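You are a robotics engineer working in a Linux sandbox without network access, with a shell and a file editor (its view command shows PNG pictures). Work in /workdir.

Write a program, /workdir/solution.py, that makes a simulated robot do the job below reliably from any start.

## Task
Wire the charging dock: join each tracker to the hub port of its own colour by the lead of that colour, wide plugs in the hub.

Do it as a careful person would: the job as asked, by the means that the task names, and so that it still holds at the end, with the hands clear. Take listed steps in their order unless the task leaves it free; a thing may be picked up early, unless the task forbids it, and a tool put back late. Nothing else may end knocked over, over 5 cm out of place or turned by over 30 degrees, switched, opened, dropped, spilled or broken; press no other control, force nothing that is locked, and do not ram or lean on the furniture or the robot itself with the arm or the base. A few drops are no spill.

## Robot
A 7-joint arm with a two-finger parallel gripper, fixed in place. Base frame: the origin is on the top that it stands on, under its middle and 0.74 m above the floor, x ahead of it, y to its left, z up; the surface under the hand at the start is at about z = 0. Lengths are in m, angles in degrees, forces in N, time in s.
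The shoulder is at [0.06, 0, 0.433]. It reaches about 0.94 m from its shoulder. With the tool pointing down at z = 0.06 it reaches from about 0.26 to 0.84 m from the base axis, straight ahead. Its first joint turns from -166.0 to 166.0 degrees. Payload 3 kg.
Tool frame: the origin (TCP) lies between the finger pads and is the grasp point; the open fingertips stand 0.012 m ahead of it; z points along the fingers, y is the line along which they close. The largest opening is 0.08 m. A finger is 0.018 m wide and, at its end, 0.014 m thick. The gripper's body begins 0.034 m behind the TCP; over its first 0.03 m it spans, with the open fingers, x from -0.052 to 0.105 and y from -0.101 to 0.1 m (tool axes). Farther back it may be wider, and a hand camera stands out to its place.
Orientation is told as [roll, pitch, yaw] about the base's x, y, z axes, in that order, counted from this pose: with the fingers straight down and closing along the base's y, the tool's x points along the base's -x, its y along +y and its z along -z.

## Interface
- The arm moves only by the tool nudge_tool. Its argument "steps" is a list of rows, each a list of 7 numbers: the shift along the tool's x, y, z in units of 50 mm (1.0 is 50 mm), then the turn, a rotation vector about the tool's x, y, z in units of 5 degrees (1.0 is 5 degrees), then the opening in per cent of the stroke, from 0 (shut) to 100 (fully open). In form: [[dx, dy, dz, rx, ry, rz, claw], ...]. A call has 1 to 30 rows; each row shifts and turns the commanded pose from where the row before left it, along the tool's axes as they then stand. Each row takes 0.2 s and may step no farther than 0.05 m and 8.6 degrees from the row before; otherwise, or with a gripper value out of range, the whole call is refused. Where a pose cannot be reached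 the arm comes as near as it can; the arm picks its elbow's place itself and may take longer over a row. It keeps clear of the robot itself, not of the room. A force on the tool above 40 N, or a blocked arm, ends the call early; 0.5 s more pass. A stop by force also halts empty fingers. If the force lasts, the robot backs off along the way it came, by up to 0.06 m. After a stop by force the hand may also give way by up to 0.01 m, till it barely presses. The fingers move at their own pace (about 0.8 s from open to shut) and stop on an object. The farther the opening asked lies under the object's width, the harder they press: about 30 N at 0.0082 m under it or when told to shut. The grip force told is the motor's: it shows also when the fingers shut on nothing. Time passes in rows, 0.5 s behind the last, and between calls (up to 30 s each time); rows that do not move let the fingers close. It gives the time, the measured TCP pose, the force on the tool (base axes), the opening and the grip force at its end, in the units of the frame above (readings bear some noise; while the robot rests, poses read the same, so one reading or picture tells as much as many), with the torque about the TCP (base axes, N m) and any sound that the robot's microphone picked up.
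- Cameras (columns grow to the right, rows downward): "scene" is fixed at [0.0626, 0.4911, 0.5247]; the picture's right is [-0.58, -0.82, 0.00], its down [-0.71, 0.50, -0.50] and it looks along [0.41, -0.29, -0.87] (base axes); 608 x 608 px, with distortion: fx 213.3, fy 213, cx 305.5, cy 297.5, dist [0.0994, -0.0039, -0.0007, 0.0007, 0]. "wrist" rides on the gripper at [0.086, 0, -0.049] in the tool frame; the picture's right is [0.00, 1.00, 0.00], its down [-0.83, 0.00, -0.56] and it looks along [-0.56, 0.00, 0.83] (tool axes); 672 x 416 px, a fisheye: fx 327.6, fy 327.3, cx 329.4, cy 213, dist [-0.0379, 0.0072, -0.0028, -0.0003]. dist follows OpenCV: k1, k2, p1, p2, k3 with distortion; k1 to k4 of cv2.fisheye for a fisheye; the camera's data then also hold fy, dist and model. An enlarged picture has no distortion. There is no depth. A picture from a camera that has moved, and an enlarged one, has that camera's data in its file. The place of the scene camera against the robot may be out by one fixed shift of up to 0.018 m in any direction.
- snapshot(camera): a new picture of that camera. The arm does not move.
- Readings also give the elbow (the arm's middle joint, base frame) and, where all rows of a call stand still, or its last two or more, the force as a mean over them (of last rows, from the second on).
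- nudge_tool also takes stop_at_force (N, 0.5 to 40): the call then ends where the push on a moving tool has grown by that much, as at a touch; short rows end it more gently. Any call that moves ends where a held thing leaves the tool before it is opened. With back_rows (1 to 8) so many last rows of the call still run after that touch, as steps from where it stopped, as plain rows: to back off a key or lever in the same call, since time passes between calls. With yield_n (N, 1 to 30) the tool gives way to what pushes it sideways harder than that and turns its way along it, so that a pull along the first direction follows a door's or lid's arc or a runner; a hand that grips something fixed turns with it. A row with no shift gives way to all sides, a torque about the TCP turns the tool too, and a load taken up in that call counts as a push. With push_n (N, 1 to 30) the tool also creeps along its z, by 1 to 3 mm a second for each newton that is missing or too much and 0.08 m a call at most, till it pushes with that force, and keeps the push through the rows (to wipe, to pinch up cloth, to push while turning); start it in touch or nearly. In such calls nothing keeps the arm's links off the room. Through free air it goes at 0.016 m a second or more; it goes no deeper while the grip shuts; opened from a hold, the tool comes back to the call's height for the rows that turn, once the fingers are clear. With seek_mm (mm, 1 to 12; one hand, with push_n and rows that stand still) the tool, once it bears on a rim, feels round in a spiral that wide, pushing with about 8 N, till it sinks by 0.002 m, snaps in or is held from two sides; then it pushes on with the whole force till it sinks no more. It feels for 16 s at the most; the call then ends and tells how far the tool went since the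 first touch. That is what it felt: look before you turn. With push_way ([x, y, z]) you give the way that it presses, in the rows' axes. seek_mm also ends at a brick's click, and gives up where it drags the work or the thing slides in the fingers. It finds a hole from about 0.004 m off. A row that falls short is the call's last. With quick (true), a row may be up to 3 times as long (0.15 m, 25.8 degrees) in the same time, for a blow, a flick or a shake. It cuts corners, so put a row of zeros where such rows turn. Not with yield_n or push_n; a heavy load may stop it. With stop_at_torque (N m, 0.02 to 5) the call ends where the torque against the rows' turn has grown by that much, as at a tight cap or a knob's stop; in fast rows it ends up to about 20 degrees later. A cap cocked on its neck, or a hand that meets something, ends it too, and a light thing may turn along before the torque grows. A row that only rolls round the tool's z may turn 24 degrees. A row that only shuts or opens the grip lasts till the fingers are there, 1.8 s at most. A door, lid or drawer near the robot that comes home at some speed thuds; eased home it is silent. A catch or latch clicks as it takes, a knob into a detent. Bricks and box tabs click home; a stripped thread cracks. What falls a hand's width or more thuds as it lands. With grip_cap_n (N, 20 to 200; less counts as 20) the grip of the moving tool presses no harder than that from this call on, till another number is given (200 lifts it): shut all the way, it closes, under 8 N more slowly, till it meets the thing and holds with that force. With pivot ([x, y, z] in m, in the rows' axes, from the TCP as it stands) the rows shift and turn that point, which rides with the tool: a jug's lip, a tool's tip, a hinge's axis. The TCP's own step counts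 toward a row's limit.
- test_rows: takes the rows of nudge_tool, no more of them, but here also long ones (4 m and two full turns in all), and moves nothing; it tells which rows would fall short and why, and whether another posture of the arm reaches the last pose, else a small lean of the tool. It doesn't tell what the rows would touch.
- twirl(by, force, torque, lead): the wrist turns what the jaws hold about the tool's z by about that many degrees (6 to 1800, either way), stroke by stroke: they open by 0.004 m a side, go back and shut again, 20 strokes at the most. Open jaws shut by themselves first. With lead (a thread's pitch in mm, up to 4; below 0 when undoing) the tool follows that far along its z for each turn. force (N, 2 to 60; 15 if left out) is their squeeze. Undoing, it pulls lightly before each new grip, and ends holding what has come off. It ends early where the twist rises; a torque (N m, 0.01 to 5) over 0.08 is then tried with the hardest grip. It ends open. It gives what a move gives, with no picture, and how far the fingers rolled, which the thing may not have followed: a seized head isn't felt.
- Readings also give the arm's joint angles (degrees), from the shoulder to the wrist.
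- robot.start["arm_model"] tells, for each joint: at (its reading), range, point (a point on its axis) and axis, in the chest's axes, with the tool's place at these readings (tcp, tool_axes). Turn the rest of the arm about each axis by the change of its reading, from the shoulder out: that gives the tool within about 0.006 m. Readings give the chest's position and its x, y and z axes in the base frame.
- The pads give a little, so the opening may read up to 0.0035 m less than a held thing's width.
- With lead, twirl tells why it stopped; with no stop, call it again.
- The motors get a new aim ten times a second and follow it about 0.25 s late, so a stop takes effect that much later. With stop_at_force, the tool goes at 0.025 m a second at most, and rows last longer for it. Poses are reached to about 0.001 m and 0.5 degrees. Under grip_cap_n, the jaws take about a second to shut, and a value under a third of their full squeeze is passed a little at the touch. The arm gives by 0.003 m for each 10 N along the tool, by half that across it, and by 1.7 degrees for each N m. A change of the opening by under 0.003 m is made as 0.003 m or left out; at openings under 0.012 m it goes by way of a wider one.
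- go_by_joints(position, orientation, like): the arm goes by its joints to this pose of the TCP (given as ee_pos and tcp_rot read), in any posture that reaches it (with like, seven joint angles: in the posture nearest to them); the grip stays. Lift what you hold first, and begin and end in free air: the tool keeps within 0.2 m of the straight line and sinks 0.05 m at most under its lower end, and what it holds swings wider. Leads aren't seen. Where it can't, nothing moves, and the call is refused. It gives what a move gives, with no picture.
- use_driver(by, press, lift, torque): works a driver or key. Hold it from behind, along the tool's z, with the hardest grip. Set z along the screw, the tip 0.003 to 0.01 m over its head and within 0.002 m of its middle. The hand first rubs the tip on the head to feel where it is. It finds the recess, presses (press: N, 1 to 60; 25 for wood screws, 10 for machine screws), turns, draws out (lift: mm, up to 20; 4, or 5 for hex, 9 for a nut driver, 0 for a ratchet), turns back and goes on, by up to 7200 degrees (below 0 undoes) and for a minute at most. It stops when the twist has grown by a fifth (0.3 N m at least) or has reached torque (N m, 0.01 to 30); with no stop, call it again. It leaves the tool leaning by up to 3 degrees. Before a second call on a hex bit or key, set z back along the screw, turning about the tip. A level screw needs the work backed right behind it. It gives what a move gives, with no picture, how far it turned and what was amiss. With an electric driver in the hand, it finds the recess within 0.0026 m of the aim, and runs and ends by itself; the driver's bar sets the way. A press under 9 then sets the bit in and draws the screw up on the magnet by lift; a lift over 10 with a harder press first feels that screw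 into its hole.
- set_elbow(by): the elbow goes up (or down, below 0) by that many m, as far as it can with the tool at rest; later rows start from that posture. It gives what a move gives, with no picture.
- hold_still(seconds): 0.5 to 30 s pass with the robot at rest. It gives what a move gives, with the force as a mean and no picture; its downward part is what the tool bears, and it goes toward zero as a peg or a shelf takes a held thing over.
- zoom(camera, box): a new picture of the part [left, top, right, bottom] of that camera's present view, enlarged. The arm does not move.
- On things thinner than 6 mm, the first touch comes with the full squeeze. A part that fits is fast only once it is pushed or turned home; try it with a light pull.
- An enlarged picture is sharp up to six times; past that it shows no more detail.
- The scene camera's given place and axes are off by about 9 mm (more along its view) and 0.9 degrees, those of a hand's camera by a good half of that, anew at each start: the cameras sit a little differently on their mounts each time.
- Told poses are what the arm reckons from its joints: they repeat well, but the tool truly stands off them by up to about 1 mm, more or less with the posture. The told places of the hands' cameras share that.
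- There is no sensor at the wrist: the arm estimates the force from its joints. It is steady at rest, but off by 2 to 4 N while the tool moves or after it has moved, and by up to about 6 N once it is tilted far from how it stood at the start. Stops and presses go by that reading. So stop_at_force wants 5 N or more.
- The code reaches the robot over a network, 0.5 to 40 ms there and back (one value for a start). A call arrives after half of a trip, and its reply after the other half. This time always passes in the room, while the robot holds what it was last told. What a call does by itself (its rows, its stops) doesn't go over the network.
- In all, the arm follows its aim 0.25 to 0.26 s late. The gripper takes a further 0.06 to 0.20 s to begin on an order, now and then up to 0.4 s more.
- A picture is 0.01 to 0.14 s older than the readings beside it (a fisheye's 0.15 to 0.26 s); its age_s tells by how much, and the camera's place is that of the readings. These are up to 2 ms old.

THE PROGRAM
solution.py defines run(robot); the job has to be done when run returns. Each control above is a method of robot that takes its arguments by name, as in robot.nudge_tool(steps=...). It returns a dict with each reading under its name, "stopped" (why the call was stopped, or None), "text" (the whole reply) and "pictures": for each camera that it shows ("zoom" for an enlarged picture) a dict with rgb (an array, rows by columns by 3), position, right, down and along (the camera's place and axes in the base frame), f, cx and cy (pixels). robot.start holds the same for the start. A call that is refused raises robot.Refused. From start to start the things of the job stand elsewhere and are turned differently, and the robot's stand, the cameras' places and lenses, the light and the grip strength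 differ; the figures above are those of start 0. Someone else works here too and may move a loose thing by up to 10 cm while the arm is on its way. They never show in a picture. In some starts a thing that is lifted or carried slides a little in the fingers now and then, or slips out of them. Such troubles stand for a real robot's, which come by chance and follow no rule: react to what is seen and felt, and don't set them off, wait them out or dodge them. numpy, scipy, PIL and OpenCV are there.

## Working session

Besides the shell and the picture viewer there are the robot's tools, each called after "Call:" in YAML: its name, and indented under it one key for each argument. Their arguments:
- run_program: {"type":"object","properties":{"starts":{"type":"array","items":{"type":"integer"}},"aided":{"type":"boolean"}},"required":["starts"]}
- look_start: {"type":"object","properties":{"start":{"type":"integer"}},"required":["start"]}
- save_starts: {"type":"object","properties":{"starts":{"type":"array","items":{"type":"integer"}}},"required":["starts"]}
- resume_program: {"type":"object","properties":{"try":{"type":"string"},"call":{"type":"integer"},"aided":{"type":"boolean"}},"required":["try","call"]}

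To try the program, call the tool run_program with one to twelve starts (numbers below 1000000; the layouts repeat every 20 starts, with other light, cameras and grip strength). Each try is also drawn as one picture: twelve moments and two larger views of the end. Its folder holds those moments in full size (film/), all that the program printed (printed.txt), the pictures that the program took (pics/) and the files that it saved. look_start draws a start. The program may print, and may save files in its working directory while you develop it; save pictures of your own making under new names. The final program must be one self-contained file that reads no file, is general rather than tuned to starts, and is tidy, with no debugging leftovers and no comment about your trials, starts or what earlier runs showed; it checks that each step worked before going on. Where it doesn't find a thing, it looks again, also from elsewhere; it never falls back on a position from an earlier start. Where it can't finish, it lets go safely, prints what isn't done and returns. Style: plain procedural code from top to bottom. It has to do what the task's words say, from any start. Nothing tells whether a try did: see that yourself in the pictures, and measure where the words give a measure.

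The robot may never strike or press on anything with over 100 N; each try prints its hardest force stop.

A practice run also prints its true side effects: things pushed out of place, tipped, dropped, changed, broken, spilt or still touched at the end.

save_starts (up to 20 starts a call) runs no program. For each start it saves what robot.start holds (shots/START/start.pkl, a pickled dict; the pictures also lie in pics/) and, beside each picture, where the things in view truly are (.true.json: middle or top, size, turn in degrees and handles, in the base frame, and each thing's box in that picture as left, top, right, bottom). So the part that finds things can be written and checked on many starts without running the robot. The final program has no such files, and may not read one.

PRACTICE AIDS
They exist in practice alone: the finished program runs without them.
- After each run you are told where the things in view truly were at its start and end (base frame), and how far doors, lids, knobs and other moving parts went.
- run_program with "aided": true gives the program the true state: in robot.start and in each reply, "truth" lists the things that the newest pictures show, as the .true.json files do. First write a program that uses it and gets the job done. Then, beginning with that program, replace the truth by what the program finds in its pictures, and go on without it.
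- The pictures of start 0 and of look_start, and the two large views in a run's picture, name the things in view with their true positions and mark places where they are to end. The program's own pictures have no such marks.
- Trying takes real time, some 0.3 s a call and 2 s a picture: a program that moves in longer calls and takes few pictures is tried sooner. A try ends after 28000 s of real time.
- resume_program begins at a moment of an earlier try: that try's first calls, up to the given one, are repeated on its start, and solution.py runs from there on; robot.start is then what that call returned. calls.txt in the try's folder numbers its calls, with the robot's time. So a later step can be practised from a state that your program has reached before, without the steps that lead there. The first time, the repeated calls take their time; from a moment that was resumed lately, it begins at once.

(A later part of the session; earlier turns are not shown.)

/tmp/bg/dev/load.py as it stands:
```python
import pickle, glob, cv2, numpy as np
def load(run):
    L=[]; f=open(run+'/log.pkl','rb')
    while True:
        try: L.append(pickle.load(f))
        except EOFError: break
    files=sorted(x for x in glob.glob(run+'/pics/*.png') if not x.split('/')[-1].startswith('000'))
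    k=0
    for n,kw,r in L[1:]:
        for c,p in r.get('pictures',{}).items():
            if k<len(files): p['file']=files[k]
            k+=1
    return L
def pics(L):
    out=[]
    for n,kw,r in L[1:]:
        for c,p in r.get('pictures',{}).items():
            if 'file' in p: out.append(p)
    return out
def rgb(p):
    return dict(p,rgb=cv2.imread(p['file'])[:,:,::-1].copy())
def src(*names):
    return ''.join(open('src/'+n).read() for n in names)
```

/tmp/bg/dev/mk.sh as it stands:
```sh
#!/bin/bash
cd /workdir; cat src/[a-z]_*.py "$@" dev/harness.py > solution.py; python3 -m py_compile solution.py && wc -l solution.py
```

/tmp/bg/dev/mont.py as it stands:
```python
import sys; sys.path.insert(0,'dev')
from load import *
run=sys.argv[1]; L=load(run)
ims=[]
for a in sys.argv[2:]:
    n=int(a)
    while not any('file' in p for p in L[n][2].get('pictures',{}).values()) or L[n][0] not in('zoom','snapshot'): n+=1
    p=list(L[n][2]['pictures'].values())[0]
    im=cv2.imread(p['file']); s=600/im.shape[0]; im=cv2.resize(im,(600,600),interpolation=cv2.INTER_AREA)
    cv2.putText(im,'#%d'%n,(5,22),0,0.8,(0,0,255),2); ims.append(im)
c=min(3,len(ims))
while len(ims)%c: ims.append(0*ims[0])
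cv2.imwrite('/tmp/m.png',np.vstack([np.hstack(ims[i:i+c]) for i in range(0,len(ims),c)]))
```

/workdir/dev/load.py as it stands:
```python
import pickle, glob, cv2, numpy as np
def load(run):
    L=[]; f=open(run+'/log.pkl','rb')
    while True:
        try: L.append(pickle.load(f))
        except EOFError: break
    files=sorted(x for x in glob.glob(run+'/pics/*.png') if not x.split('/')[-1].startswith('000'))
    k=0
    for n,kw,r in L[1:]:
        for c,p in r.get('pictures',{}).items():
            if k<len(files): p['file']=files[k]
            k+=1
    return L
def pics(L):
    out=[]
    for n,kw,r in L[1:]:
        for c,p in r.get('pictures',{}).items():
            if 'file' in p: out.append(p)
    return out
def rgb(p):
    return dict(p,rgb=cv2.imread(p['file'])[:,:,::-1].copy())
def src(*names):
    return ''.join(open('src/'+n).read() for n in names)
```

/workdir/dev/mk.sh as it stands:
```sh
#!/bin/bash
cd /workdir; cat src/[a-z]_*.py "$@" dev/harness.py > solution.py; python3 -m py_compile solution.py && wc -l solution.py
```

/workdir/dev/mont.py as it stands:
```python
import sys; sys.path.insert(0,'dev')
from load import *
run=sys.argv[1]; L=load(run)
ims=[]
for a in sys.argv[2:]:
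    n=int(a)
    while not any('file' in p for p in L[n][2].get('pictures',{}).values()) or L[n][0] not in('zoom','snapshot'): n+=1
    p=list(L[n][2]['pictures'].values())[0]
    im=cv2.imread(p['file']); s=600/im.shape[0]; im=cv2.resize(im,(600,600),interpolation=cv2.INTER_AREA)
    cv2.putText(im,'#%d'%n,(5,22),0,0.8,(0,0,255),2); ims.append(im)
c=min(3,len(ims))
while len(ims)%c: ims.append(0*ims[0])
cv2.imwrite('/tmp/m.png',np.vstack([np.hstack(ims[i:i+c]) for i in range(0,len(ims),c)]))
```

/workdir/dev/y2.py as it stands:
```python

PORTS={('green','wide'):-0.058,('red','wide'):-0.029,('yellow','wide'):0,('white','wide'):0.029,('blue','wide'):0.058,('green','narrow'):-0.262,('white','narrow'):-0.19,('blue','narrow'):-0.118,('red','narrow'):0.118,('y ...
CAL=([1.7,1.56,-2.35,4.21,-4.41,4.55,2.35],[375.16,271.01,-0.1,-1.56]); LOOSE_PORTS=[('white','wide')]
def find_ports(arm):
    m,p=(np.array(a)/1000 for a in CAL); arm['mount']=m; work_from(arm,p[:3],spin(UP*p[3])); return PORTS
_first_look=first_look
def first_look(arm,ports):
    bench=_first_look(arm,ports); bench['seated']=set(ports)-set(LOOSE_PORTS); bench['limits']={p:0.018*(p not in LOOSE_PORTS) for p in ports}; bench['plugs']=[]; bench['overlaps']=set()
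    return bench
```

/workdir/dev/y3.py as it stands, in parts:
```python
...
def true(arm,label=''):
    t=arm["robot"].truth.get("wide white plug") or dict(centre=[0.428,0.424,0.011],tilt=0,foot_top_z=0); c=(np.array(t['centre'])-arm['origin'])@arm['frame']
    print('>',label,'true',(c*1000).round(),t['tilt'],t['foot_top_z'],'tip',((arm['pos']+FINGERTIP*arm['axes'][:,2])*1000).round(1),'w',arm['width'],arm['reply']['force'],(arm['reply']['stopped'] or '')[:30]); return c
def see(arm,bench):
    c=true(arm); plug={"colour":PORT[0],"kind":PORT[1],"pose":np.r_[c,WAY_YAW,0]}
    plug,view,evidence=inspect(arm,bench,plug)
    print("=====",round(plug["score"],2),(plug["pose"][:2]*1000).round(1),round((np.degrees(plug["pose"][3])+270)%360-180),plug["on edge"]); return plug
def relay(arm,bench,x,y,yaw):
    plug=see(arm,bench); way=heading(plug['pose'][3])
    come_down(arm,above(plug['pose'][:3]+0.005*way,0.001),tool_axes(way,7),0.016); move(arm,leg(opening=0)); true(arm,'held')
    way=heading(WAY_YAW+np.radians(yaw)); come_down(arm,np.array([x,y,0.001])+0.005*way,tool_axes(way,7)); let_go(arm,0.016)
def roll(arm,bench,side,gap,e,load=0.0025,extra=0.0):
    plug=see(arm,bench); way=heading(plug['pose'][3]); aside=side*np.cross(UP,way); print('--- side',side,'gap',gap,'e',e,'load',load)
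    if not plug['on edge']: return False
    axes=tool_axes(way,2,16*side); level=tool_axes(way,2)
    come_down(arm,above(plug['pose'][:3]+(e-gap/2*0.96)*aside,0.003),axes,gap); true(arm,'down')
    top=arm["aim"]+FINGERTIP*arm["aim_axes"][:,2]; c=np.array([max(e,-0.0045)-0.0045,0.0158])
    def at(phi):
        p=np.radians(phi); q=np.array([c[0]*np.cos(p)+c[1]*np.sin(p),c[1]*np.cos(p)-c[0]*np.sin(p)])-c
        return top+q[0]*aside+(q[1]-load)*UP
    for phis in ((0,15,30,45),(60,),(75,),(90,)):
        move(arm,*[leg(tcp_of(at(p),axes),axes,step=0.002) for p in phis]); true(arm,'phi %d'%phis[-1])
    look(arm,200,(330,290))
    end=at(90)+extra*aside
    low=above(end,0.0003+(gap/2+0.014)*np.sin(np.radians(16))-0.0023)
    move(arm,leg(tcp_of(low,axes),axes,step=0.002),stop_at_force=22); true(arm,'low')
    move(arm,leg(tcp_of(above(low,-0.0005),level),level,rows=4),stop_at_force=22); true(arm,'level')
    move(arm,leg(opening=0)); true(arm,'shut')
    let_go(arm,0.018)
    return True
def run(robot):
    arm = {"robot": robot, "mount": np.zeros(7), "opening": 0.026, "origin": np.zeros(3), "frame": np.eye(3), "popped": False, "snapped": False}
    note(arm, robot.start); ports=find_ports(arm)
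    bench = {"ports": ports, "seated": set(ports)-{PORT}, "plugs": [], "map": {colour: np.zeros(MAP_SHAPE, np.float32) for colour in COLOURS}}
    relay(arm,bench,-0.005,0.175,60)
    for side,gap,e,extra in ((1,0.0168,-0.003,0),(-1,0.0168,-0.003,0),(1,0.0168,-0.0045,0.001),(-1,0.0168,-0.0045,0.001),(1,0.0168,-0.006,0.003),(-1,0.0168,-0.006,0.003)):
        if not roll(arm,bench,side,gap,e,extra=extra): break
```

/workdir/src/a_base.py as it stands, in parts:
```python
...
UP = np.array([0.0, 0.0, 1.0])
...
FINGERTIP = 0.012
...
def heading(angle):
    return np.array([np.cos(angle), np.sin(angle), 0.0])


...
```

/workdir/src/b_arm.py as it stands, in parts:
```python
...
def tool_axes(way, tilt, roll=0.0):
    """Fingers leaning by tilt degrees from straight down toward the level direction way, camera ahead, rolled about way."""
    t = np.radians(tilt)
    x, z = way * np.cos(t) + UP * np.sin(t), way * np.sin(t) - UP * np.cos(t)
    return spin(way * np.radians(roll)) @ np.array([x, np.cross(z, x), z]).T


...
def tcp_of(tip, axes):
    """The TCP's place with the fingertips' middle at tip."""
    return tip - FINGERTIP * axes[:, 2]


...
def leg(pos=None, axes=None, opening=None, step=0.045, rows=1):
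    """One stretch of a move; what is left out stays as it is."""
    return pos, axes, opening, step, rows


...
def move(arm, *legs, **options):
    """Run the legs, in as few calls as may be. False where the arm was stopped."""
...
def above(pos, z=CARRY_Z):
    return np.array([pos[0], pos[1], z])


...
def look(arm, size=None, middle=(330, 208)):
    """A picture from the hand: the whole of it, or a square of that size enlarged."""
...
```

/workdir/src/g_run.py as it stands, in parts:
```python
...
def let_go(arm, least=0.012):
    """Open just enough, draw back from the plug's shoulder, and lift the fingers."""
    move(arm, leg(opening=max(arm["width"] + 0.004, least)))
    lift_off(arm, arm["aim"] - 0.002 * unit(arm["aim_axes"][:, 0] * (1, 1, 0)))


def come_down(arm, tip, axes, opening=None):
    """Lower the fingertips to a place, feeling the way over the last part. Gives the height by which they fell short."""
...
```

```bash
cd /workdir; grep -v "^  #" runs/029_start161/trace.txt | cut -c1-150; grep -n "above\|40 N\|exceed" runs/029_start161/trace.txt | head -3 | cut -c1-250;  python3 dev/mont.py runs/029_start161 $(grep "230, 190" runs/029_start161/trace.txt | sed 's/ *#\([0-9]*\).*/\1/')
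```

```text
>  true [ 53. 153.  11.] 78 [-0.002, 0.023] tip [189.3 184.  174.5] w 0.026 [0.5, 0.5, -1.3] 
===== 0.87 [ 54.  151.7] 92 True
> held true [ 54. 152.  10.] 83 [-0.001, 0.021] tip [ 60.  151.8   4.4] w 0.0083 [1.7, 1.5, 2.6] 
>  true [  5. 171.   8.] 90 [0.0, 0.017] tip [ -2.2 171.9  77.8] w 0.0262 [1.7, 1.5, -1.2] 
===== 0.76 [  5.7 171. ] 77 True
--- side 1 gap 0.0168 e -0.003 load 0.0025
> down true [  5. 171.   8.] 90 [0.0, 0.017] tip [  2.6 161.3  14.6] w 0.0173 [0.3, -0.3, -0.5] stopped in row 9: the force on
> phi 45 true [  6. 172.   8.] 90 [0.0, 0.017] tip [  6.4 173.4  12.7] w 0.0173 [1.2, -1.2, -1.0] 
> phi 60 true [  7. 174.   8.] 90 [0.0, 0.017] tip [  7.6 177.3  10.5] w 0.0173 [0.8, -0.6, -0.2] 
> phi 75 true [  7. 178.   8.] 90 [0.0, 0.016] tip [  8.  180.5   8.1] w 0.0173 [1.4, 1.2, 0.1] 
> phi 90 true [  7. 179.   8.] 90 [0.0, 0.016] tip [  8.6 182.1   6.8] w 0.0173 [1.2, -3.3, 7.0] 
> low true [  7. 179.   8.] 90 [0.0, 0.016] tip [  8.6 182.1   6.8] w 0.0173 [1.1, -3.4, 6.8] 
> level true [  7. 180.   8.] 90 [0.0, 0.016] tip [  8.5 183.    0.9] w 0.017 [0.1, -2.2, 4.2] 
> shut true [  7. 184.   8.] 90 [0.0, 0.016] tip [  8.7 183.5   0.8] w 0.0083 [1.0, -0.5, 2.4] 
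>  true [  7. 183.   8.] 90 [0.0, 0.016] tip [  6.4 183.4  78. ] w 0.0262 [1.5, -0.5, -1.5] 
===== 0.74 [  7.4 183.2] 81 True
--- side -1 gap 0.0168 e -0.003 load 0.0025
> down true [  7. 182.   8.] 90 [0.0, 0.016] tip [  9.3 194.4  14.1] w 0.0173 [0.5, 1.1, 0.9] stopped in row 9: the force on
> phi 45 true [  6. 176.   9.] 90 [0.0, 0.018] tip [  6.5 180.6  13.9] w 0.0175 [0.1, 0.0, 4.5] 
> phi 60 true [  6. 180.   8.] 90 [0.0, 0.016] tip [  6.6 177.4  10.1] w 0.0173 [0.4, 1.6, 0.3] 
> phi 75 true [  6. 177.   8.] 90 [0.0, 0.016] tip [  6.  173.6   7.4] w 0.0173 [0.6, 1.4, 0.0] 
> phi 90 true [  5. 177.   8.] 90 [0.0, 0.016] tip [  5.5 172.9   6.8] w 0.017 [1.1, 1.7, 6.7] 
> low true [  5. 177.   8.] 90 [0.0, 0.016] tip [  5.5 172.9   6.8] w 0.017 [1.1, 1.7, 6.9] 
> level true [  6. 175.   8.] 90 [0.0, 0.016] tip [  5.8 171.4   0.6] w 0.0173 [0.2, 1.0, 3.8] 
> shut true [  6. 171.   8.] 90 [0.0, 0.016] tip [  5.8 170.7   0.5] w 0.0083 [0.1, -0.6, 4.5] 
>  true [  6. 171.   8.] 90 [0.0, 0.016] tip [  2.3 172.4  77.9] w 0.0262 [1.1, 0.9, -0.5] 
===== 0.78 [  7.3 170. ] 81 True
--- side 1 gap 0.0168 e -0.0045 load 0.0025
> down true [  6. 171.   8.] 90 [0.0, 0.016] tip [  5.5 157.4  14. ] w 0.0173 [1.9, 0.1, 2.0] stopped in row 9: the force on
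> phi 45 true [  6. 175.   9.] 90 [0.0, 0.017] tip [  7.7 170.1  14.1] w 0.0173 [1.8, -0.6, 2.3] 
> phi 60 true [  7. 178.   9.] 90 [0.0, 0.018] tip [  9.  175.5  12.7] w 0.0175 [3.0, 0.1, 2.8] 
> phi 75 true [  7. 175.   8.] 90 [0.0, 0.016] tip [  9.8 178.5   8.7] w 0.0173 [1.7, -0.3, 0.2] 
> phi 90 true [  7. 177.   8.] 90 [0.0, 0.016] tip [  9.7 180.3   6.8] w 0.0175 [1.2, -3.8, 5.1] 
> low true [  7. 177.   8.] 90 [0.0, 0.016] tip [  9.7 180.4   6.6] w 0.0175 [-0.9, -6.1, 5.8] 
> level true [  7. 180.   8.] 90 [0.0, 0.016] tip [  9.8 182.6   0.7] w 0.017 [1.0, -1.5, 3.0] 
> shut true [  7. 184.   8.] 90 [0.0, 0.016] tip [ 10.  182.9   0.7] w 0.0083 [1.7, 1.0, 1.8] 
>  true [  7. 182.   8.] 90 [0.0, 0.016] tip [  8.5 182.6  78.1] w 0.0262 [0.3, 0.5, -1.0] 
===== 0.76 [  6.5 182. ] 84 True
--- side -1 gap 0.0168 e -0.0045 load 0.0025
> down true [  7. 182.   8.] 90 [0.0, 0.016] tip [  8.3 196.   13.6] w 0.0173 [0.4, 0.5, 1.3] stopped in row 9: the force on
> phi 45 true [  6. 173.   9.] 90 [0.0, 0.017] tip [  6.1 181.4  14.6] w 0.0173 [0.8, 1.9, 2.4] 
> phi 60 true [  6. 171.   9.] 90 [0.0, 0.018] tip [  6.1 177.9  14.7] w 0.0175 [-0.2, 2.0, 8.1] 
> phi 75 true [  6. 169.   9.] 90 [0.0, 0.018] tip [  5.9 172.6  12.2] w 0.018 [-2.0, -2.3, 11.0] 
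> phi 90 true [  6. 173.   8.] 90 [0.0, 0.016] tip [  5.3 170.5   6.6] w 0.0168 [0.3, -2.6, 6.8] 
> low true [  6. 173.   8.] 90 [0.0, 0.016] tip [  5.3 170.4   6.6] w 0.017 [-0.4, -0.9, 6.4] 
> level true [  6. 173.   8.] 90 [0.0, 0.016] tip [  5.2 168.9   0.6] w 0.017 [0.4, 1.7, 3.3] 
> shut true [  6. 169.   8.] 90 [0.0, 0.016] tip [  5.4 168.4   0.6] w 0.0083 [1.2, -1.0, 4.0] 
>  true [  6. 169.   8.] 90 [0.0, 0.016] tip [  2.8 168.7  78.6] w 0.0262 [0.9, 0.8, -1.9] 
===== 0.79 [  6.2 167.6] 81 True
--- side 1 gap 0.0168 e -0.006 load 0.0025
> down true [  6. 169.   8.] 90 [0.0, 0.016] tip [  3.7 153.2  13.6] w 0.0173 [1.5, 0.5, 1.2] stopped in row 9: the force on
> phi 45 true [  5. 177.   9.] 90 [0.0, 0.017] tip [  6.7 167.   14.3] w 0.0173 [2.2, -1.3, 3.0] 
> phi 60 true [  6. 180.   9.] 90 [0.0, 0.018] tip [  7.2 172.3  14.8] w 0.0175 [2.5, -0.6, 9.0] 
> phi 75 true [  6. 182.   9.] 90 [0.0, 0.018] tip [  8.3 177.7  12.3] w 0.018 [0.8, 2.7, 7.9] 
> phi 90 true [  6. 173.   8.] 90 [0.0, 0.016] tip [  7.6 176.8   6.9] w 0.0175 [0.6, -3.6, 8.1] 
> low true [  6. 174.   8.] 90 [0.0, 0.016] tip [  7.7 177.1   6.8] w 0.018 [-0.6, -8.3, 9.9] 
> level true [  6. 178.   8.] 90 [0.0, 0.016] tip [  8.7 181.1   0.5] w 0.017 [0.6, -2.8, 3.5] 
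> shut true [  6. 182.   8.] 90 [0.0, 0.016] tip [  8.7 181.1   0.5] w 0.0083 [1.5, -1.4, 2.3] 
>  true [  5. 181.   8.] 90 [0.0, 0.016] tip [  6.8 180.9  77.4] w 0.0262 [0.5, 1.8, -0.6] 
===== 0.76 [  5.5 180.7] 84 True
--- side -1 gap 0.0168 e -0.006 load 0.0025
> down true [  5. 181.   8.] 90 [0.0, 0.016] tip [  6.7 195.1  13.6] w 0.0173 [0.9, 0.4, 0.9] stopped in row 8: the force on
> phi 45 true [  5. 172.   9.] 90 [0.0, 0.018] tip [  5.4 182.1  14.7] w 0.0173 [-0.6, 3.4, 3.9] 
> phi 60 true [  4. 170.   9.] 90 [0.0, 0.018] tip [  5.3 178.1  14.9] w 0.0175 [-0.2, 1.5, 8.5] 
> phi 75 true [  4. 167.   9.] 90 [0.0, 0.018] tip [  5.  172.7  13.4] w 0.0182 [-3.2, -3.9, 14.2] 
> phi 90 true [  4. 174.   8.] 90 [0.0, 0.016] tip [  4.2 171.1   6.8] w 0.017 [-1.4, 1.0, 5.2] 
> low true [  4. 174.   8.] 90 [0.0, 0.016] tip [  4.2 170.3   6.8] w 0.0175 [-0.8, 4.2, 5.7] 
> level true [  4. 172.   8.] 90 [0.0, 0.016] tip [  4.  167.9   0.3] w 0.0175 [0.8, 2.4, 4.1] 
> shut true [  4. 167.   8.] 90 [0.0, 0.016] tip [  4.1 167.    0.4] w 0.0083 [0.6, 1.1, 4.1] 
86:  #50 535.6 [0.3853, 0.4539, 0.0126] [0.1, 2.1, 171.0] F [1.9, 0.4, 0.4] w 0.0182 0.0 [30, 54, 20, 112, -52, 22, -80]  stopped in row 1: the force on the tool passed its limit at 40 N (the readings are from after the stop); the commanded pose is n
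```

View /tmp/m.png

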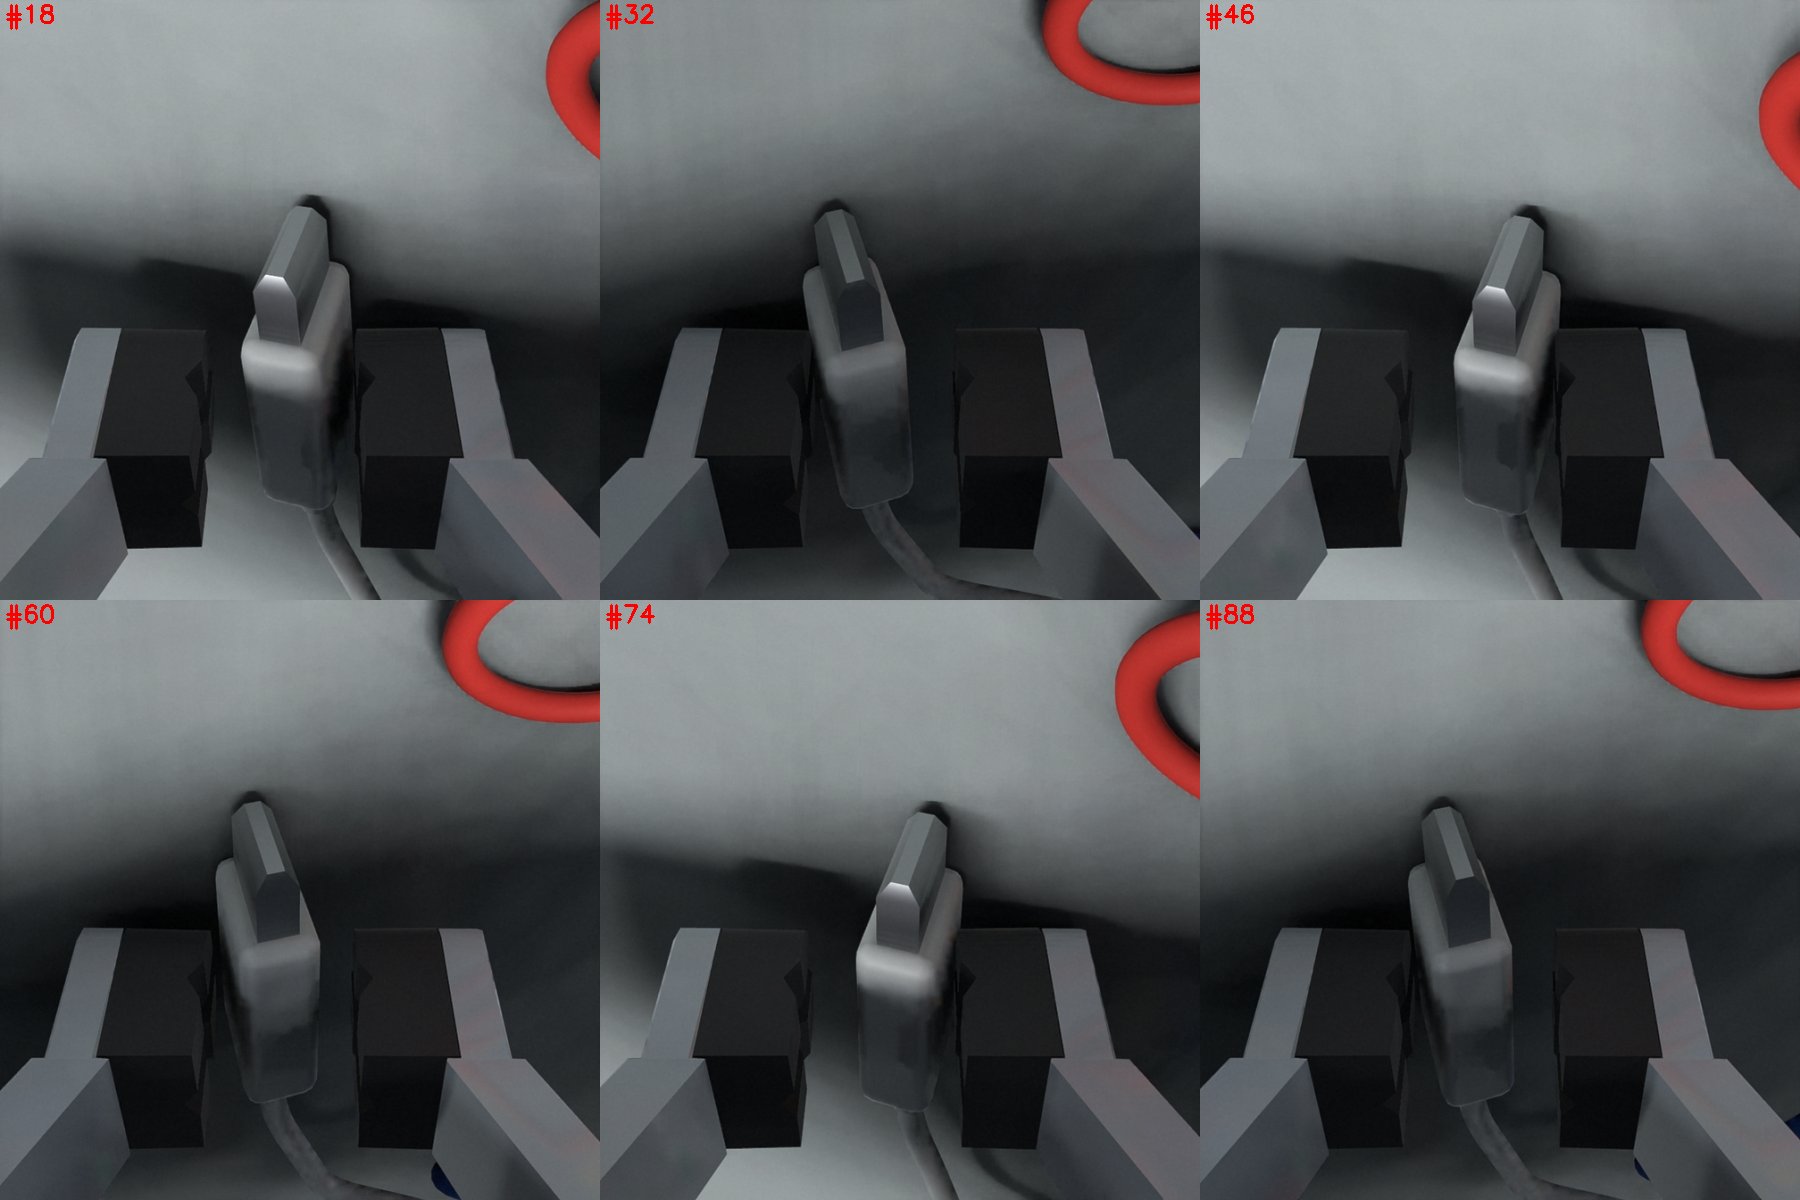

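```bash
cd /workdir; python3 - <<'EOF'
s=open('dev/y3.py').read()
a=s.index('def roll('); b=s.index('def run(')
s=s[:a]+'''def roll(arm,bench,side,rho,gap,e,draw,more,load=0.0025):
    plug=see(arm,bench); way=heading(plug['pose'][3]); aside=side*np.cross(UP,way); print('--- side',side,'roll',rho,'gap',gap,'e',e,'draw',draw,more)
    if not plug['on edge']: return False
    axes=tool_axes(way,2,rho*side); level=tool_axes(way,2); r=np.radians(rho)
    come_down(arm,above(plug['pose'][:3]+(e-gap/2*np.cos(r))*aside,0.008),axes,gap); true(arm,'down')
    top=arm["aim"]+FINGERTIP*arm["aim_axes"][:,2]-load*UP
    floor=lambda a: 0.0003+(gap/2+0.014)*np.sin(a)-0.001
    low=above(top+draw*aside,floor(r))
    move(arm,leg(tcp_of(top,axes),axes),leg(tcp_of(top+0.65*draw*aside,axes),step=0.002)); true(arm,'mid')
    move(arm,leg(tcp_of(low,axes),step=0.002)); true(arm,'low')
    look(arm,200,(330,290))
    half=tool_axes(way,2,rho*side/2)
    move(arm,leg(tcp_of(above(low+0.7*more*aside,floor(r/2)),half),half,rows=3),stop_at_force=22); true(arm,'half')
    move(arm,leg(tcp_of(above(low+more*aside,-0.0005),level),level,rows=3),stop_at_force=22); true(arm,'level')
    move(arm,leg(opening=0)); true(arm,'shut')
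    let_go(arm,0.02)
    return True
'''+s[b:]
a=s.index('    for side,gap,e,extra in')
s=s[:a]+'''    for v in ((1,25,0.016,-0.001,0.013,0.004),(-1,25,0.016,-0.001,0.013,0.004),(1,25,0.0145,-0.001,0.012,0.004),(-1,25,0.0145,-0.001,0.012,0.004),(1,28,0.016,-0.002,0.012,0.005),(-1,28,0.016,-0.002,0.012,0.005)):
        if not roll(arm,bench,*v): break
'''
open('dev/y3.py','w').write(s)
EOF
dev/mk.sh dev/y2.py dev/y3.py
```

```text
1724 solution.py
```

Call:
resume_program:
  try: "025_start161"
  call: 279
  aided: true

```text
start 161: the program ran to its end; ended at 549 s after 59 calls; force stops 2, the hardest at 107 N; side effects: none; picture: runs/030_start161/film.png
truly, at the start (base frame, m): red lead middle [0.59, 0.426, 0.002]; wide red plug middle [0.608, 0.323, 0.005], turned 173.0 degrees; narrow red plug middle [0.548, 0.332, 0.005], turned 173.0 degrees; yellow lead middle [0.445, 0.454, 0.002]; wide yellow plug middle [0.486, 0.358, 0.005], turned -174.0 degrees; narrow yellow plug middle [0.427, 0.353, 0.005], turned -174.0 degrees; green lead middle [0.304, 0.458, 0.003]; wide green plug middle [0.361, 0.371, 0.005], turned -164.0 degrees; narrow green plug middle [0.303, 0.356, 0.005], turned -165.0 degrees; blue lead middle [0.281, 0.451, 0.004]; wide blue plug middle [0.255, 0.334, 0.005], turned 159.0 degrees; narrow blue plug middle [0.207, 0.402, 0.005], turned 155.0 degrees; white lead middle [0.133, 0.425, 0.002]; wide white plug middle [0.157, 0.324, 0.005], turned 177.0 degrees; narrow white plug middle [0.098, 0.329, 0.005], turned 177.0 degrees; cooler middle [-0.058, 0.443, 0.053], turned 180.0 degrees
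truly, at the end (base frame, m): red lead middle [0.419, 0.363, 0.019]; wide red plug middle [0.346, 0.285, 0.033], turned 180.0 degrees; narrow red plug middle [0.493, 0.286, 0.034], turned -179.0 degrees; yellow lead middle [0.472, 0.354, 0.018]; wide yellow plug middle [0.376, 0.285, 0.033], turned 177.0 degrees; narrow yellow plug middle [0.565, 0.286, 0.034], turned -179.0 degrees; green lead middle [0.22, 0.369, 0.015]; wide green plug middle [0.317, 0.285, 0.033], turned -179.0 degrees; narrow green plug middle [0.114, 0.286, 0.034], turned 177.0 degrees; blue lead middle [0.339, 0.372, 0.016]; wide blue plug middle [0.433, 0.285, 0.033], turned 0.0 degrees; narrow blue plug middle [0.258, 0.286, 0.033], turned 178.0 degrees; white lead middle [0.245, 0.396, 0.019]; wide white plug middle [0.385, 0.415, 0.01], turned -102.0 degrees; narrow white plug middle [0.185, 0.286, 0.034], turned -179.0 degrees; cooler middle [-0.058, 0.443, 0.053], turned 180.0 degrees
real s 166 cpu 6.1
```

```bash
cd /workdir; R=$(ls -d runs/* | tail -1); grep -v "^  #" $R/trace.txt | cut -c1-150;  python3 dev/mont.py $R $(grep "230, 190" $R/trace.txt | sed 's/ *#\([0-9]*\).*/\1/'); python3 -c "
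import cv2; a=cv2.imread('/tmp/m.png'); cv2.imwrite('/tmp/m.png',cv2.resize(a,None,fx=.6,fy=.6,interpolation=cv2.INTER_AREA))"
```

```text
>  true [ 53. 153.  11.] 78 [-0.002, 0.023] tip [189.3 184.  174.5] w 0.026 [0.5, 0.5, -1.3] 
===== 0.87 [ 54.  151.7] 92 True
> held true [ 53. 152.  10.] 83 [-0.001, 0.021] tip [ 58.7 151.6   4.4] w 0.0083 [1.7, 0.2, 0.6] 
>  true [  4. 172.   9.] 89 [0.0, 0.017] tip [ -2.9 172.7  77.3] w 0.0262 [1.3, 0.0, -0.6] 
===== 0.76 [  4.6 172.5] 77 True
--- side 1 roll 25 gap 0.016 e -0.001 draw 0.013 0.004
> down true [  5. 172.   8.] 90 [0.0, 0.017] tip [  2.8 165.7  13.3] w 0.0163 [1.3, 0.0, -0.5] stopped in row 8: the force on
> mid true [  6. 176.   9.] 90 [0.0, 0.018] tip [  4.8 173.4  12.1] w 0.0165 [0.4, 0.3, 1.7] 
> low true [  6. 177.   9.] 90 [0.0, 0.018] tip [  5.4 176.   10.3] w 0.0165 [0.5, -2.3, 4.0] 
> half true [  7. 180.   8.] 90 [0.0, 0.017] tip [  6.5 179.5   8.9] w 0.017 [0.4, -3.4, 12.3] 
> level true [  8. 182.   7.] 90 [0.0, 0.015] tip [  7.2 182.2   7.8] w 0.0173 [-2.3, -5.3, 19.9] 
> shut true [  7. 174.   8.] 90 [0.0, 0.016] tip [  2.2 178.4  16.3] w 0.0003 [1.0, -0.9, 8.6] stopped in row 1: the force on
>  true [  7. 174.   9.] 88 [0.0, 0.017] tip [-13.8 166.4 102.3] w 0.0262 [0.0, 0.7, 0.2] 
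===== 0.77 [  7.1 173.9] 80 True
--- side -1 roll 25 gap 0.016 e -0.001 draw 0.013 0.004
> down true [  7. 174.   8.] 90 [0.0, 0.016] tip [  8.4 182.5  12.6] w 0.0165 [0.0, 0.4, 2.3] stopped in row 8: the force on
> mid true [  6. 170.   9.] 90 [0.0, 0.018] tip [  7.1 175.1  12.9] w 0.0168 [0.9, 0.9, 7.8] 
> low true [  6. 168.   8.] 90 [0.0, 0.017] tip [  5.7 169.2   9.9] w 0.0163 [1.3, -1.5, 4.7] 
> half true [  6. 168.   7.] 89 [0.0, 0.013] tip [  5.4 167.5   5.2] w 0.0163 [1.2, 0.5, 3.3] 
> level true [  6. 165.   8.] 73 [-0.003, 0.019] tip [  4.8 165.2   0.6] w 0.0152 [0.3, 0.1, 3.3] 
> shut true [  6. 165.   8.] 73 [-0.003, 0.019] tip [  4.8 165.2   0.6] w 0.0152 [0.5, 0.1, 3.1] 
>  true [  8. 168.   8.] 90 [0.0, 0.016] tip [  3.3 165.7  77.8] w 0.0262 [2.0, 0.5, -1.3] 
===== 0.78 [  8.1 167.1] 81 True
--- side 1 roll 25 gap 0.0145 e -0.001 draw 0.012 0.004
> down true [  8. 168.   8.] 90 [0.0, 0.016] tip [  6.1 160.   13.5] w 0.0143 [-1.4, 3.5, 1.3] stopped in row 8: the force on
> mid true [  9. 172.   9.] 90 [0.0, 0.018] tip [  8.4 168.   13.2] w 0.0145 [0.0, 0.8, 5.5] 
> low true [  9. 175.   9.] 90 [0.0, 0.017] tip [  9.2 173.3  11.5] w 0.0147 [1.0, 2.2, 5.8] 
> half true [ 10. 177.   7.] 90 [0.0, 0.015] tip [  9.7 175.9   9.9] w 0.015 [-2.1, -1.1, 12.1] 
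> level true [ 10. 179.   6.] 90 [0.0, 0.012] tip [ 10.3 178.2   8.4] w 0.015 [-0.6, -2.0, 19.8] 
> shut true [ 12. 150.   8.] 89 [0.0, 0.017] tip [ 11.  180.7   9.9] w 0.0 [0.3, 0.4, 2.3] stopped in row 1: the force on
>  true [ 12. 150.   9.] 88 [0.0, 0.017] tip [  9.1 182.1  80.2] w 0.026 [1.1, -0.2, -0.4] 
===== 0.78 [ 11.4 148.5] 68 True
--- side -1 roll 25 gap 0.0145 e -0.001 draw 0.012 0.004
> down true [ 12. 150.   8.] 90 [0.0, 0.016] tip [ 15.7 156.2  13.2] w 0.014 [0.7, 0.3, 2.9] stopped in row 8: the force on
> mid true [ 10. 146.   9.] 90 [0.0, 0.018] tip [ 12.7 148.2  13.3] w 0.0145 [0.5, -1.1, 7.1] 
> low true [ 10. 144.   8.] 90 [0.0, 0.017] tip [ 11.1 144.5  11. ] w 0.0147 [-1.0, -2.2, 8.6] 
> half true [  9. 143.   7.] 90 [0.0, 0.015] tip [ 10.3 142.9   9.8] w 0.0152 [-1.3, -2.9, 15.7] 
> level true [  9. 142.   6.] 90 [0.0, 0.012] tip [ 10.  141.6   8.5] w 0.0152 [-1.7, -4.4, 21.0] 
> shut true [  9. 141.   5.] 90 [0.0, 0.009] tip [  9.6 140.7   3.5] w 0.0147 [1.8, -4.1, 10.3] 
>  true [ 10. 144.  10.] 88 [0.0, 0.019] tip [  6.7 141.5  77.4] w 0.0257 [-0.2, -1.4, 0.2] 
===== 0.8 [ 10.4 144.5] 71 False
--- side 1 roll 28 gap 0.016 e -0.002 draw 0.012 0.005
```

View /tmp/m.png

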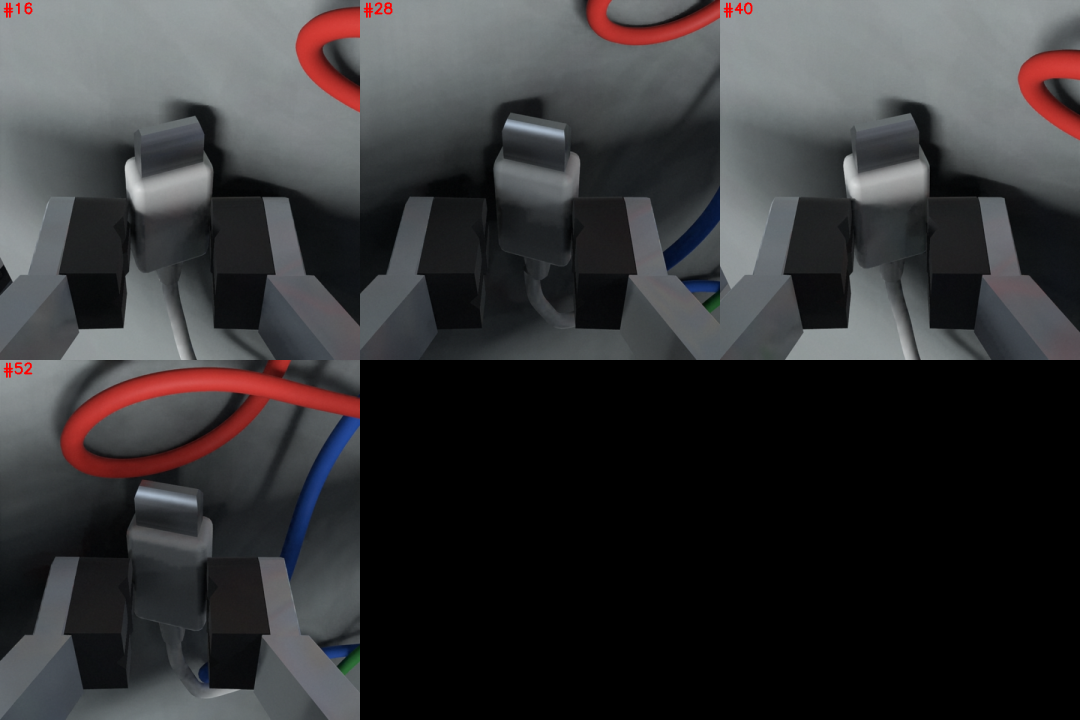

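```bash
cd /workdir; grep -n "passed its limit" runs/030_start161/trace.txt | cut -c1-200; python3 - <<'EOF'
s=open('dev/y3.py').read()
a=s.index('def roll('); b=s.index('def run(')
s=s[:a]+'''def roll(arm,bench,side,rho,gap,e,draw,more,load=0.0025):
    plug=see(arm,bench); way=heading(plug['pose'][3]); aside=side*np.cross(UP,way); print('--- side',side,'roll',rho,'gap',gap,'e',e,'draw',draw,more)
    if plug['pose'][1]<0.155 or plug['pose'][1]>0.2 or not plug['on edge']:
        relay(arm,bench,-0.005,0.175,60,plug); plug=see(arm,bench); way=heading(plug['pose'][3]); aside=side*np.cross(UP,way)
    if not plug['on edge']: return False
    axes=tool_axes(way,2,rho*side); level=tool_axes(way,2); r=np.radians(rho)
    come_down(arm,above(plug['pose'][:3]+(e-gap/2*np.cos(r))*aside,0.008),axes,gap); true(arm,'down')
    top=arm["aim"]+FINGERTIP*arm["aim_axes"][:,2]-load*UP
    floor=lambda a: 0.0003+(gap/2+0.014)*np.sin(a)-0.0015
    low=above(top+draw*aside,floor(r))
    move(arm,leg(tcp_of(top,axes),axes),leg(tcp_of(top+0.65*draw*aside,axes),step=0.002),leg(tcp_of(low,axes),step=0.002),stop_at_force=18); true(arm,'low')
    half=tool_axes(way,2,rho*side/2)
    ok=move(arm,leg(tcp_of(above(low+0.6*more*aside,floor(r/2)),half),half,rows=3),stop_at_force=12); true(arm,'half')
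    ok=ok and move(arm,leg(tcp_of(above(low+more*aside,-0.0005),level),level,rows=3),stop_at_force=12); true(arm,'level')
    if ok and (arm['pos']+FINGERTIP*arm['axes'][:,2])[2]<0.002: move(arm,leg(opening=0)); true(arm,'SHUT')
    else: move(arm,leg(arm['pos']+0.002*UP,arm['axes']))
    let_go(arm,0.02)
    return True
'''+s[b:]
s=s.replace("def relay(arm,bench,x,y,yaw):\n    plug=see(arm,bench); way","def relay(arm,bench,x,y,yaw,plug=None):\n    plug=plug or see(arm,bench); way").replace("tool_axes(way,7),0.016); move","tool_axes(way,7),0.022); move")
a=s.index('    for v in')
s=s[:a]+'''    for v in ((26,0.017,-0.001,0.013,0.006),(26,0.0175,-0.001,0.016,0.005),(23,0.017,-0.002,0.016,0.005),(28,0.017,-0.001,0.012,0.008)):
        for side in (1,-1):
            if not roll(arm,bench,side,*v): return
'''
open('dev/y3.py','w').write(s)
EOF
dev/mk.sh dev/y2.py dev/y3.py
```

```text
30:  #19 489.0 [0.3775, 0.4496, 0.0282] [1.0, 0.7, 167.4] F [1.0, -0.9, 8.6] w 0.0003 1.0 [32, 51, 19, 115, -45, 22, -81]  stopped in row 1: the force on the tool passed its limit at 107 N (the readin
72:  #43 525.1 [0.386, 0.4515, 0.0218] [-1.1, 1.8, 170.7] F [0.3, 0.4, 2.3] w 0.0 0.1 [33, 52, 17, 114, -47, 19, -83]  stopped in row 1: the force on the tool passed its limit at 84 N (the readings ar
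1726 solution.py
```

Call:
resume_program:
  try: "025_start161"
  call: 279
  aided: true

```text
start 161: the program ran to its end; ended at 609 s after 85 calls; force stops 1, the hardest at 40 N; side effects: none; picture: runs/031_start161/film.png
truly, at the start (base frame, m): red lead middle [0.59, 0.426, 0.002]; wide red plug middle [0.608, 0.323, 0.005], turned 173.0 degrees; narrow red plug middle [0.548, 0.332, 0.005], turned 173.0 degrees; yellow lead middle [0.445, 0.454, 0.002]; wide yellow plug middle [0.486, 0.358, 0.005], turned -174.0 degrees; narrow yellow plug middle [0.427, 0.353, 0.005], turned -174.0 degrees; green lead middle [0.304, 0.458, 0.003]; wide green plug middle [0.361, 0.371, 0.005], turned -164.0 degrees; narrow green plug middle [0.303, 0.356, 0.005], turned -165.0 degrees; blue lead middle [0.281, 0.451, 0.004]; wide blue plug middle [0.255, 0.334, 0.005], turned 159.0 degrees; narrow blue plug middle [0.207, 0.402, 0.005], turned 155.0 degrees; white lead middle [0.133, 0.425, 0.002]; wide white plug middle [0.157, 0.324, 0.005], turned 177.0 degrees; narrow white plug middle [0.098, 0.329, 0.005], turned 177.0 degrees; cooler middle [-0.058, 0.443, 0.053], turned 180.0 degrees
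truly, at the end (base frame, m): red lead middle [0.417, 0.362, 0.018]; wide red plug middle [0.346, 0.285, 0.033], turned 180.0 degrees; narrow red plug middle [0.492, 0.286, 0.034], turned -179.0 degrees; yellow lead middle [0.471, 0.354, 0.019]; wide yellow plug middle [0.376, 0.285, 0.034], turned 177.0 degrees; green lead middle [0.222, 0.369, 0.016]; wide green plug middle [0.317, 0.285, 0.034], turned -179.0 degrees; narrow green plug middle [0.114, 0.286, 0.034], turned 177.0 degrees; blue lead middle [0.341, 0.374, 0.014]; wide blue plug middle [0.432, 0.285, 0.033], turned 4.0 degrees; narrow blue plug middle [0.258, 0.286, 0.033], turned 178.0 degrees; white lead middle [0.241, 0.4, 0.019]; wide white plug middle [0.377, 0.431, 0.008], turned -106.0 degrees; narrow white plug middle [0.185, 0.286, 0.034], turned -179.0 degrees; cooler middle [-0.058, 0.443, 0.053], turned 180.0 degrees
real s 277 cpu 8.4
```

```bash
cd /workdir; R=$(ls -d runs/* | tail -1); grep -v "^  #" $R/trace.txt | cut -c1-150
```

```text
>  true [ 53. 153.  11.] 78 [-0.002, 0.023] tip [189.3 184.  174.5] w 0.026 [0.5, 0.5, -1.3] 
===== 0.86 [ 54.  151.5] 92 True
> held true [ 53. 150.  14.] 82 [0.003, 0.025] tip [ 58.9 149.9   3.9] w 0.009 [0.9, -0.3, 3.0] 
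>  true [  5. 170.   9.] 88 [0.0, 0.018] tip [ -3.1 171.7  78.5] w 0.026 [2.2, 0.4, -1.3] 
===== 0.78 [  5.1 170.2] 77 True
--- side 1 roll 26 gap 0.017 e -0.001 draw 0.013 0.006
> down true [  5. 170.   8.] 90 [0.0, 0.016] tip [  4.  162.2  13.1] w 0.017 [1.7, 0.8, -0.1] stopped in row 8: the force on
> low true [  6. 174.   9.] 90 [0.0, 0.018] tip [  7.  173.2  10.4] w 0.017 [0.8, -2.4, 4.9] 
> half true [  7. 173.   8.] 90 [0.0, 0.017] tip [  7.9 173.6   9.9] w 0.017 [1.0, 0.5, 0.3] stopped in row 2: the force on
> level true [  7. 173.   8.] 90 [0.0, 0.017] tip [  7.9 173.6   9.9] w 0.017 [1.0, 0.5, 0.3] stopped in row 2: the force on
>  true [  7. 173.   8.] 90 [0.0, 0.017] tip [  6.  174.4  79.2] w 0.026 [2.1, -0.3, -1.1] 
===== 0.76 [  7.4 173.3] 78 True
--- side -1 roll 26 gap 0.017 e -0.001 draw 0.013 0.006
> down true [  7. 173.   8.] 90 [0.0, 0.017] tip [  9.2 182.4  12.5] w 0.017 [0.5, 0.2, 2.5] stopped in row 8: the force on
> low true [  6. 166.   9.] 90 [0.0, 0.018] tip [  6.8 168.9  10.8] w 0.0175 [-0.4, -2.0, 5.9] 
> half true [  7. 168.   7.] 90 [0.0, 0.015] tip [  6.3 167.    5.4] w 0.0173 [3.3, 3.2, 2.5] 
> level true [  7. 166.  10.] 77 [-0.002, 0.022] tip [  5.4 165.    2.4] w 0.0175 [1.0, 0.1, -0.3] stopped in row 3: the force on
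>  true [  7. 168.   8.] 90 [0.0, 0.016] tip [  2.9 165.3  77.8] w 0.0265 [1.1, 0.7, -0.7] 
===== 0.78 [  6.9 167.3] 79 True
--- side 1 roll 26 gap 0.0175 e -0.001 draw 0.016 0.005
> down true [  7. 168.   8.] 90 [0.0, 0.016] tip [  5.6 159.6  12.9] w 0.0175 [1.5, 1.6, 0.5] stopped in row 8: the force on
> low true [  8. 171.   8.] 90 [0.0, 0.016] tip [  8.8 172.9  10.7] w 0.0173 [-0.5, -1.8, 3.0] stopped in row 10: the force o
> half true [  8. 172.   8.] 90 [0.0, 0.016] tip [  9.  174.6   6.6] w 0.0175 [0.1, -0.7, 1.3] stopped in row 3: the force on
> level true [  8. 172.   8.] 90 [0.0, 0.016] tip [  9.  174.6   6.6] w 0.0175 [0.1, -0.7, 1.3] stopped in row 3: the force on
>  true [  8. 172.   8.] 90 [0.0, 0.016] tip [  7.4 174.4  78.9] w 0.0265 [1.0, -1.4, -1.0] 
===== 0.78 [  8.1 172. ] 82 True
--- side -1 roll 26 gap 0.0175 e -0.001 draw 0.016 0.005
> down true [  8. 172.   8.] 90 [0.0, 0.016] tip [ 10.1 182.4  12.5] w 0.0175 [-0.2, 0.5, 0.8] stopped in row 8: the force on
> low true [  7. 168.   8.] 90 [0.0, 0.016] tip [  7.8 166.6  10.4] w 0.0175 [1.8, 3.0, 5.2] 
> half true [  7. 168.   8.] 90 [0.0, 0.016] tip [  7.  163.3   5.4] w 0.0175 [0.5, 2.6, 3.7] 
> level true [  7. 165.   8.] 90 [0.0, 0.016] tip [  6.1 160.8   0.7] w 0.0175 [0.6, 1.0, 3.5] 
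> SHUT true [  6. 161.   8.] 90 [0.0, 0.016] tip [  5.8 160.6   0.6] w 0.0083 [-0.4, -1.0, 3.1] 
>  true [  7. 161.   8.] 90 [0.0, 0.016] tip [  4.3 160.3  77.3] w 0.0262 [1.0, -0.6, -1.0] 
===== 0.78 [  6.6 160.2] 78 True
--- side 1 roll 23 gap 0.017 e -0.002 draw 0.016 0.005
> down true [  7. 161.   8.] 90 [0.0, 0.016] tip [  4.7 151.9  13.4] w 0.0173 [1.4, 2.7, 1.4] stopped in row 8: the force on
> low true [  8. 167.   9.] 90 [0.0, 0.018] tip [  9.  163.1  12. ] w 0.0177 [1.8, -7.5, 12.4] 
> half true [  8. 163.   8.] 90 [0.0, 0.016] tip [  9.1 163.2   8.9] w 0.0173 [0.4, -2.2, 5.7] stopped in row 3: the force on
> level true [  8. 163.   8.] 90 [0.0, 0.016] tip [  9.1 163.2   8.9] w 0.0173 [0.4, -2.2, 5.7] stopped in row 3: the force on
>  true [  8. 163.   8.] 90 [0.0, 0.016] tip [  5.4 164.3  77. ] w 0.0262 [1.9, 0.6, -1.7] 
===== 0.78 [  7.4 162.1] 76 True
--- side -1 roll 23 gap 0.017 e -0.002 draw 0.016 0.005
> down true [  8. 163.   8.] 90 [0.0, 0.016] tip [ 10.3 171.9  13. ] w 0.0173 [0.6, 1.3, 2.0] stopped in row 8: the force on
> low true [  7. 158.   9.] 90 [0.0, 0.018] tip [  7.2 157.8   9.6] w 0.0175 [-0.1, 2.3, 7.3] 
> half true [  6. 156.   8.] 88 [0.0, 0.016] tip [  5.9 154.9   5.8] w 0.0173 [2.2, -0.8, 0.5] stopped in row 3: the force on
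> level true [  6. 156.   8.] 88 [0.0, 0.016] tip [  5.9 154.9   5.8] w 0.0173 [2.2, -0.8, 0.5] stopped in row 3: the force on
>  true [  6. 159.   8.] 90 [0.0, 0.016] tip [  3.9 155.2  78.1] w 0.0262 [1.0, -0.6, -1.0] 
===== 0.77 [  5.3 158. ] 75 True
--- side 1 roll 28 gap 0.017 e -0.001 draw 0.012 0.008
> down true [  6. 159.   8.] 90 [0.0, 0.016] tip [  3.  150.9  25. ] w 0.0173 [2.8, 1.5, 1.5] stopped in row 7: the force on
> low true [  6. 159.   8.] 90 [0.0, 0.016] tip [  5.8 159.9  13.2] w 0.0173 [-2.0, -3.1, 12.5] 
> half true [  6. 161.   8.] 90 [0.0, 0.016] tip [  7.3 164.3   8.2] w 0.0177 [-1.5, -5.3, 14.9] 
> level true [  6. 164.   8.] 90 [0.0, 0.016] tip [  8.4 167.6   2.9] w 0.018 [0.4, -7.0, 9.3] 
>  true [  6. 164.   8.] 90 [0.0, 0.016] tip [  5.8 165.8  76.9] w 0.0265 [0.9, 0.8, -1.8] 
===== 0.79 [  5.8 162.5] 76 True
--- side -1 roll 28 gap 0.017 e -0.001 draw 0.012 0.008
> down true [  6. 164.   8.] 90 [0.0, 0.016] tip [  7.9 170.6  13. ] w 0.0165 [0.5, 0.8, 0.7] stopped in row 8: the force on
> low true [  4. 158.   9.] 90 [0.0, 0.018] tip [  5.1 159.8  11.1] w 0.0168 [1.1, 1.8, 4.6] 
> half true [  3. 155.   7.] 90 [0.0, 0.014] tip [  3.5 154.7   5.9] w 0.0168 [1.0, 1.1, 5.4] 
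> level true [  4. 153.  10.] 67 [-0.003, 0.023] tip [  3.1 153.    3.3] w 0.0165 [2.5, 3.8, 6.5] 
```

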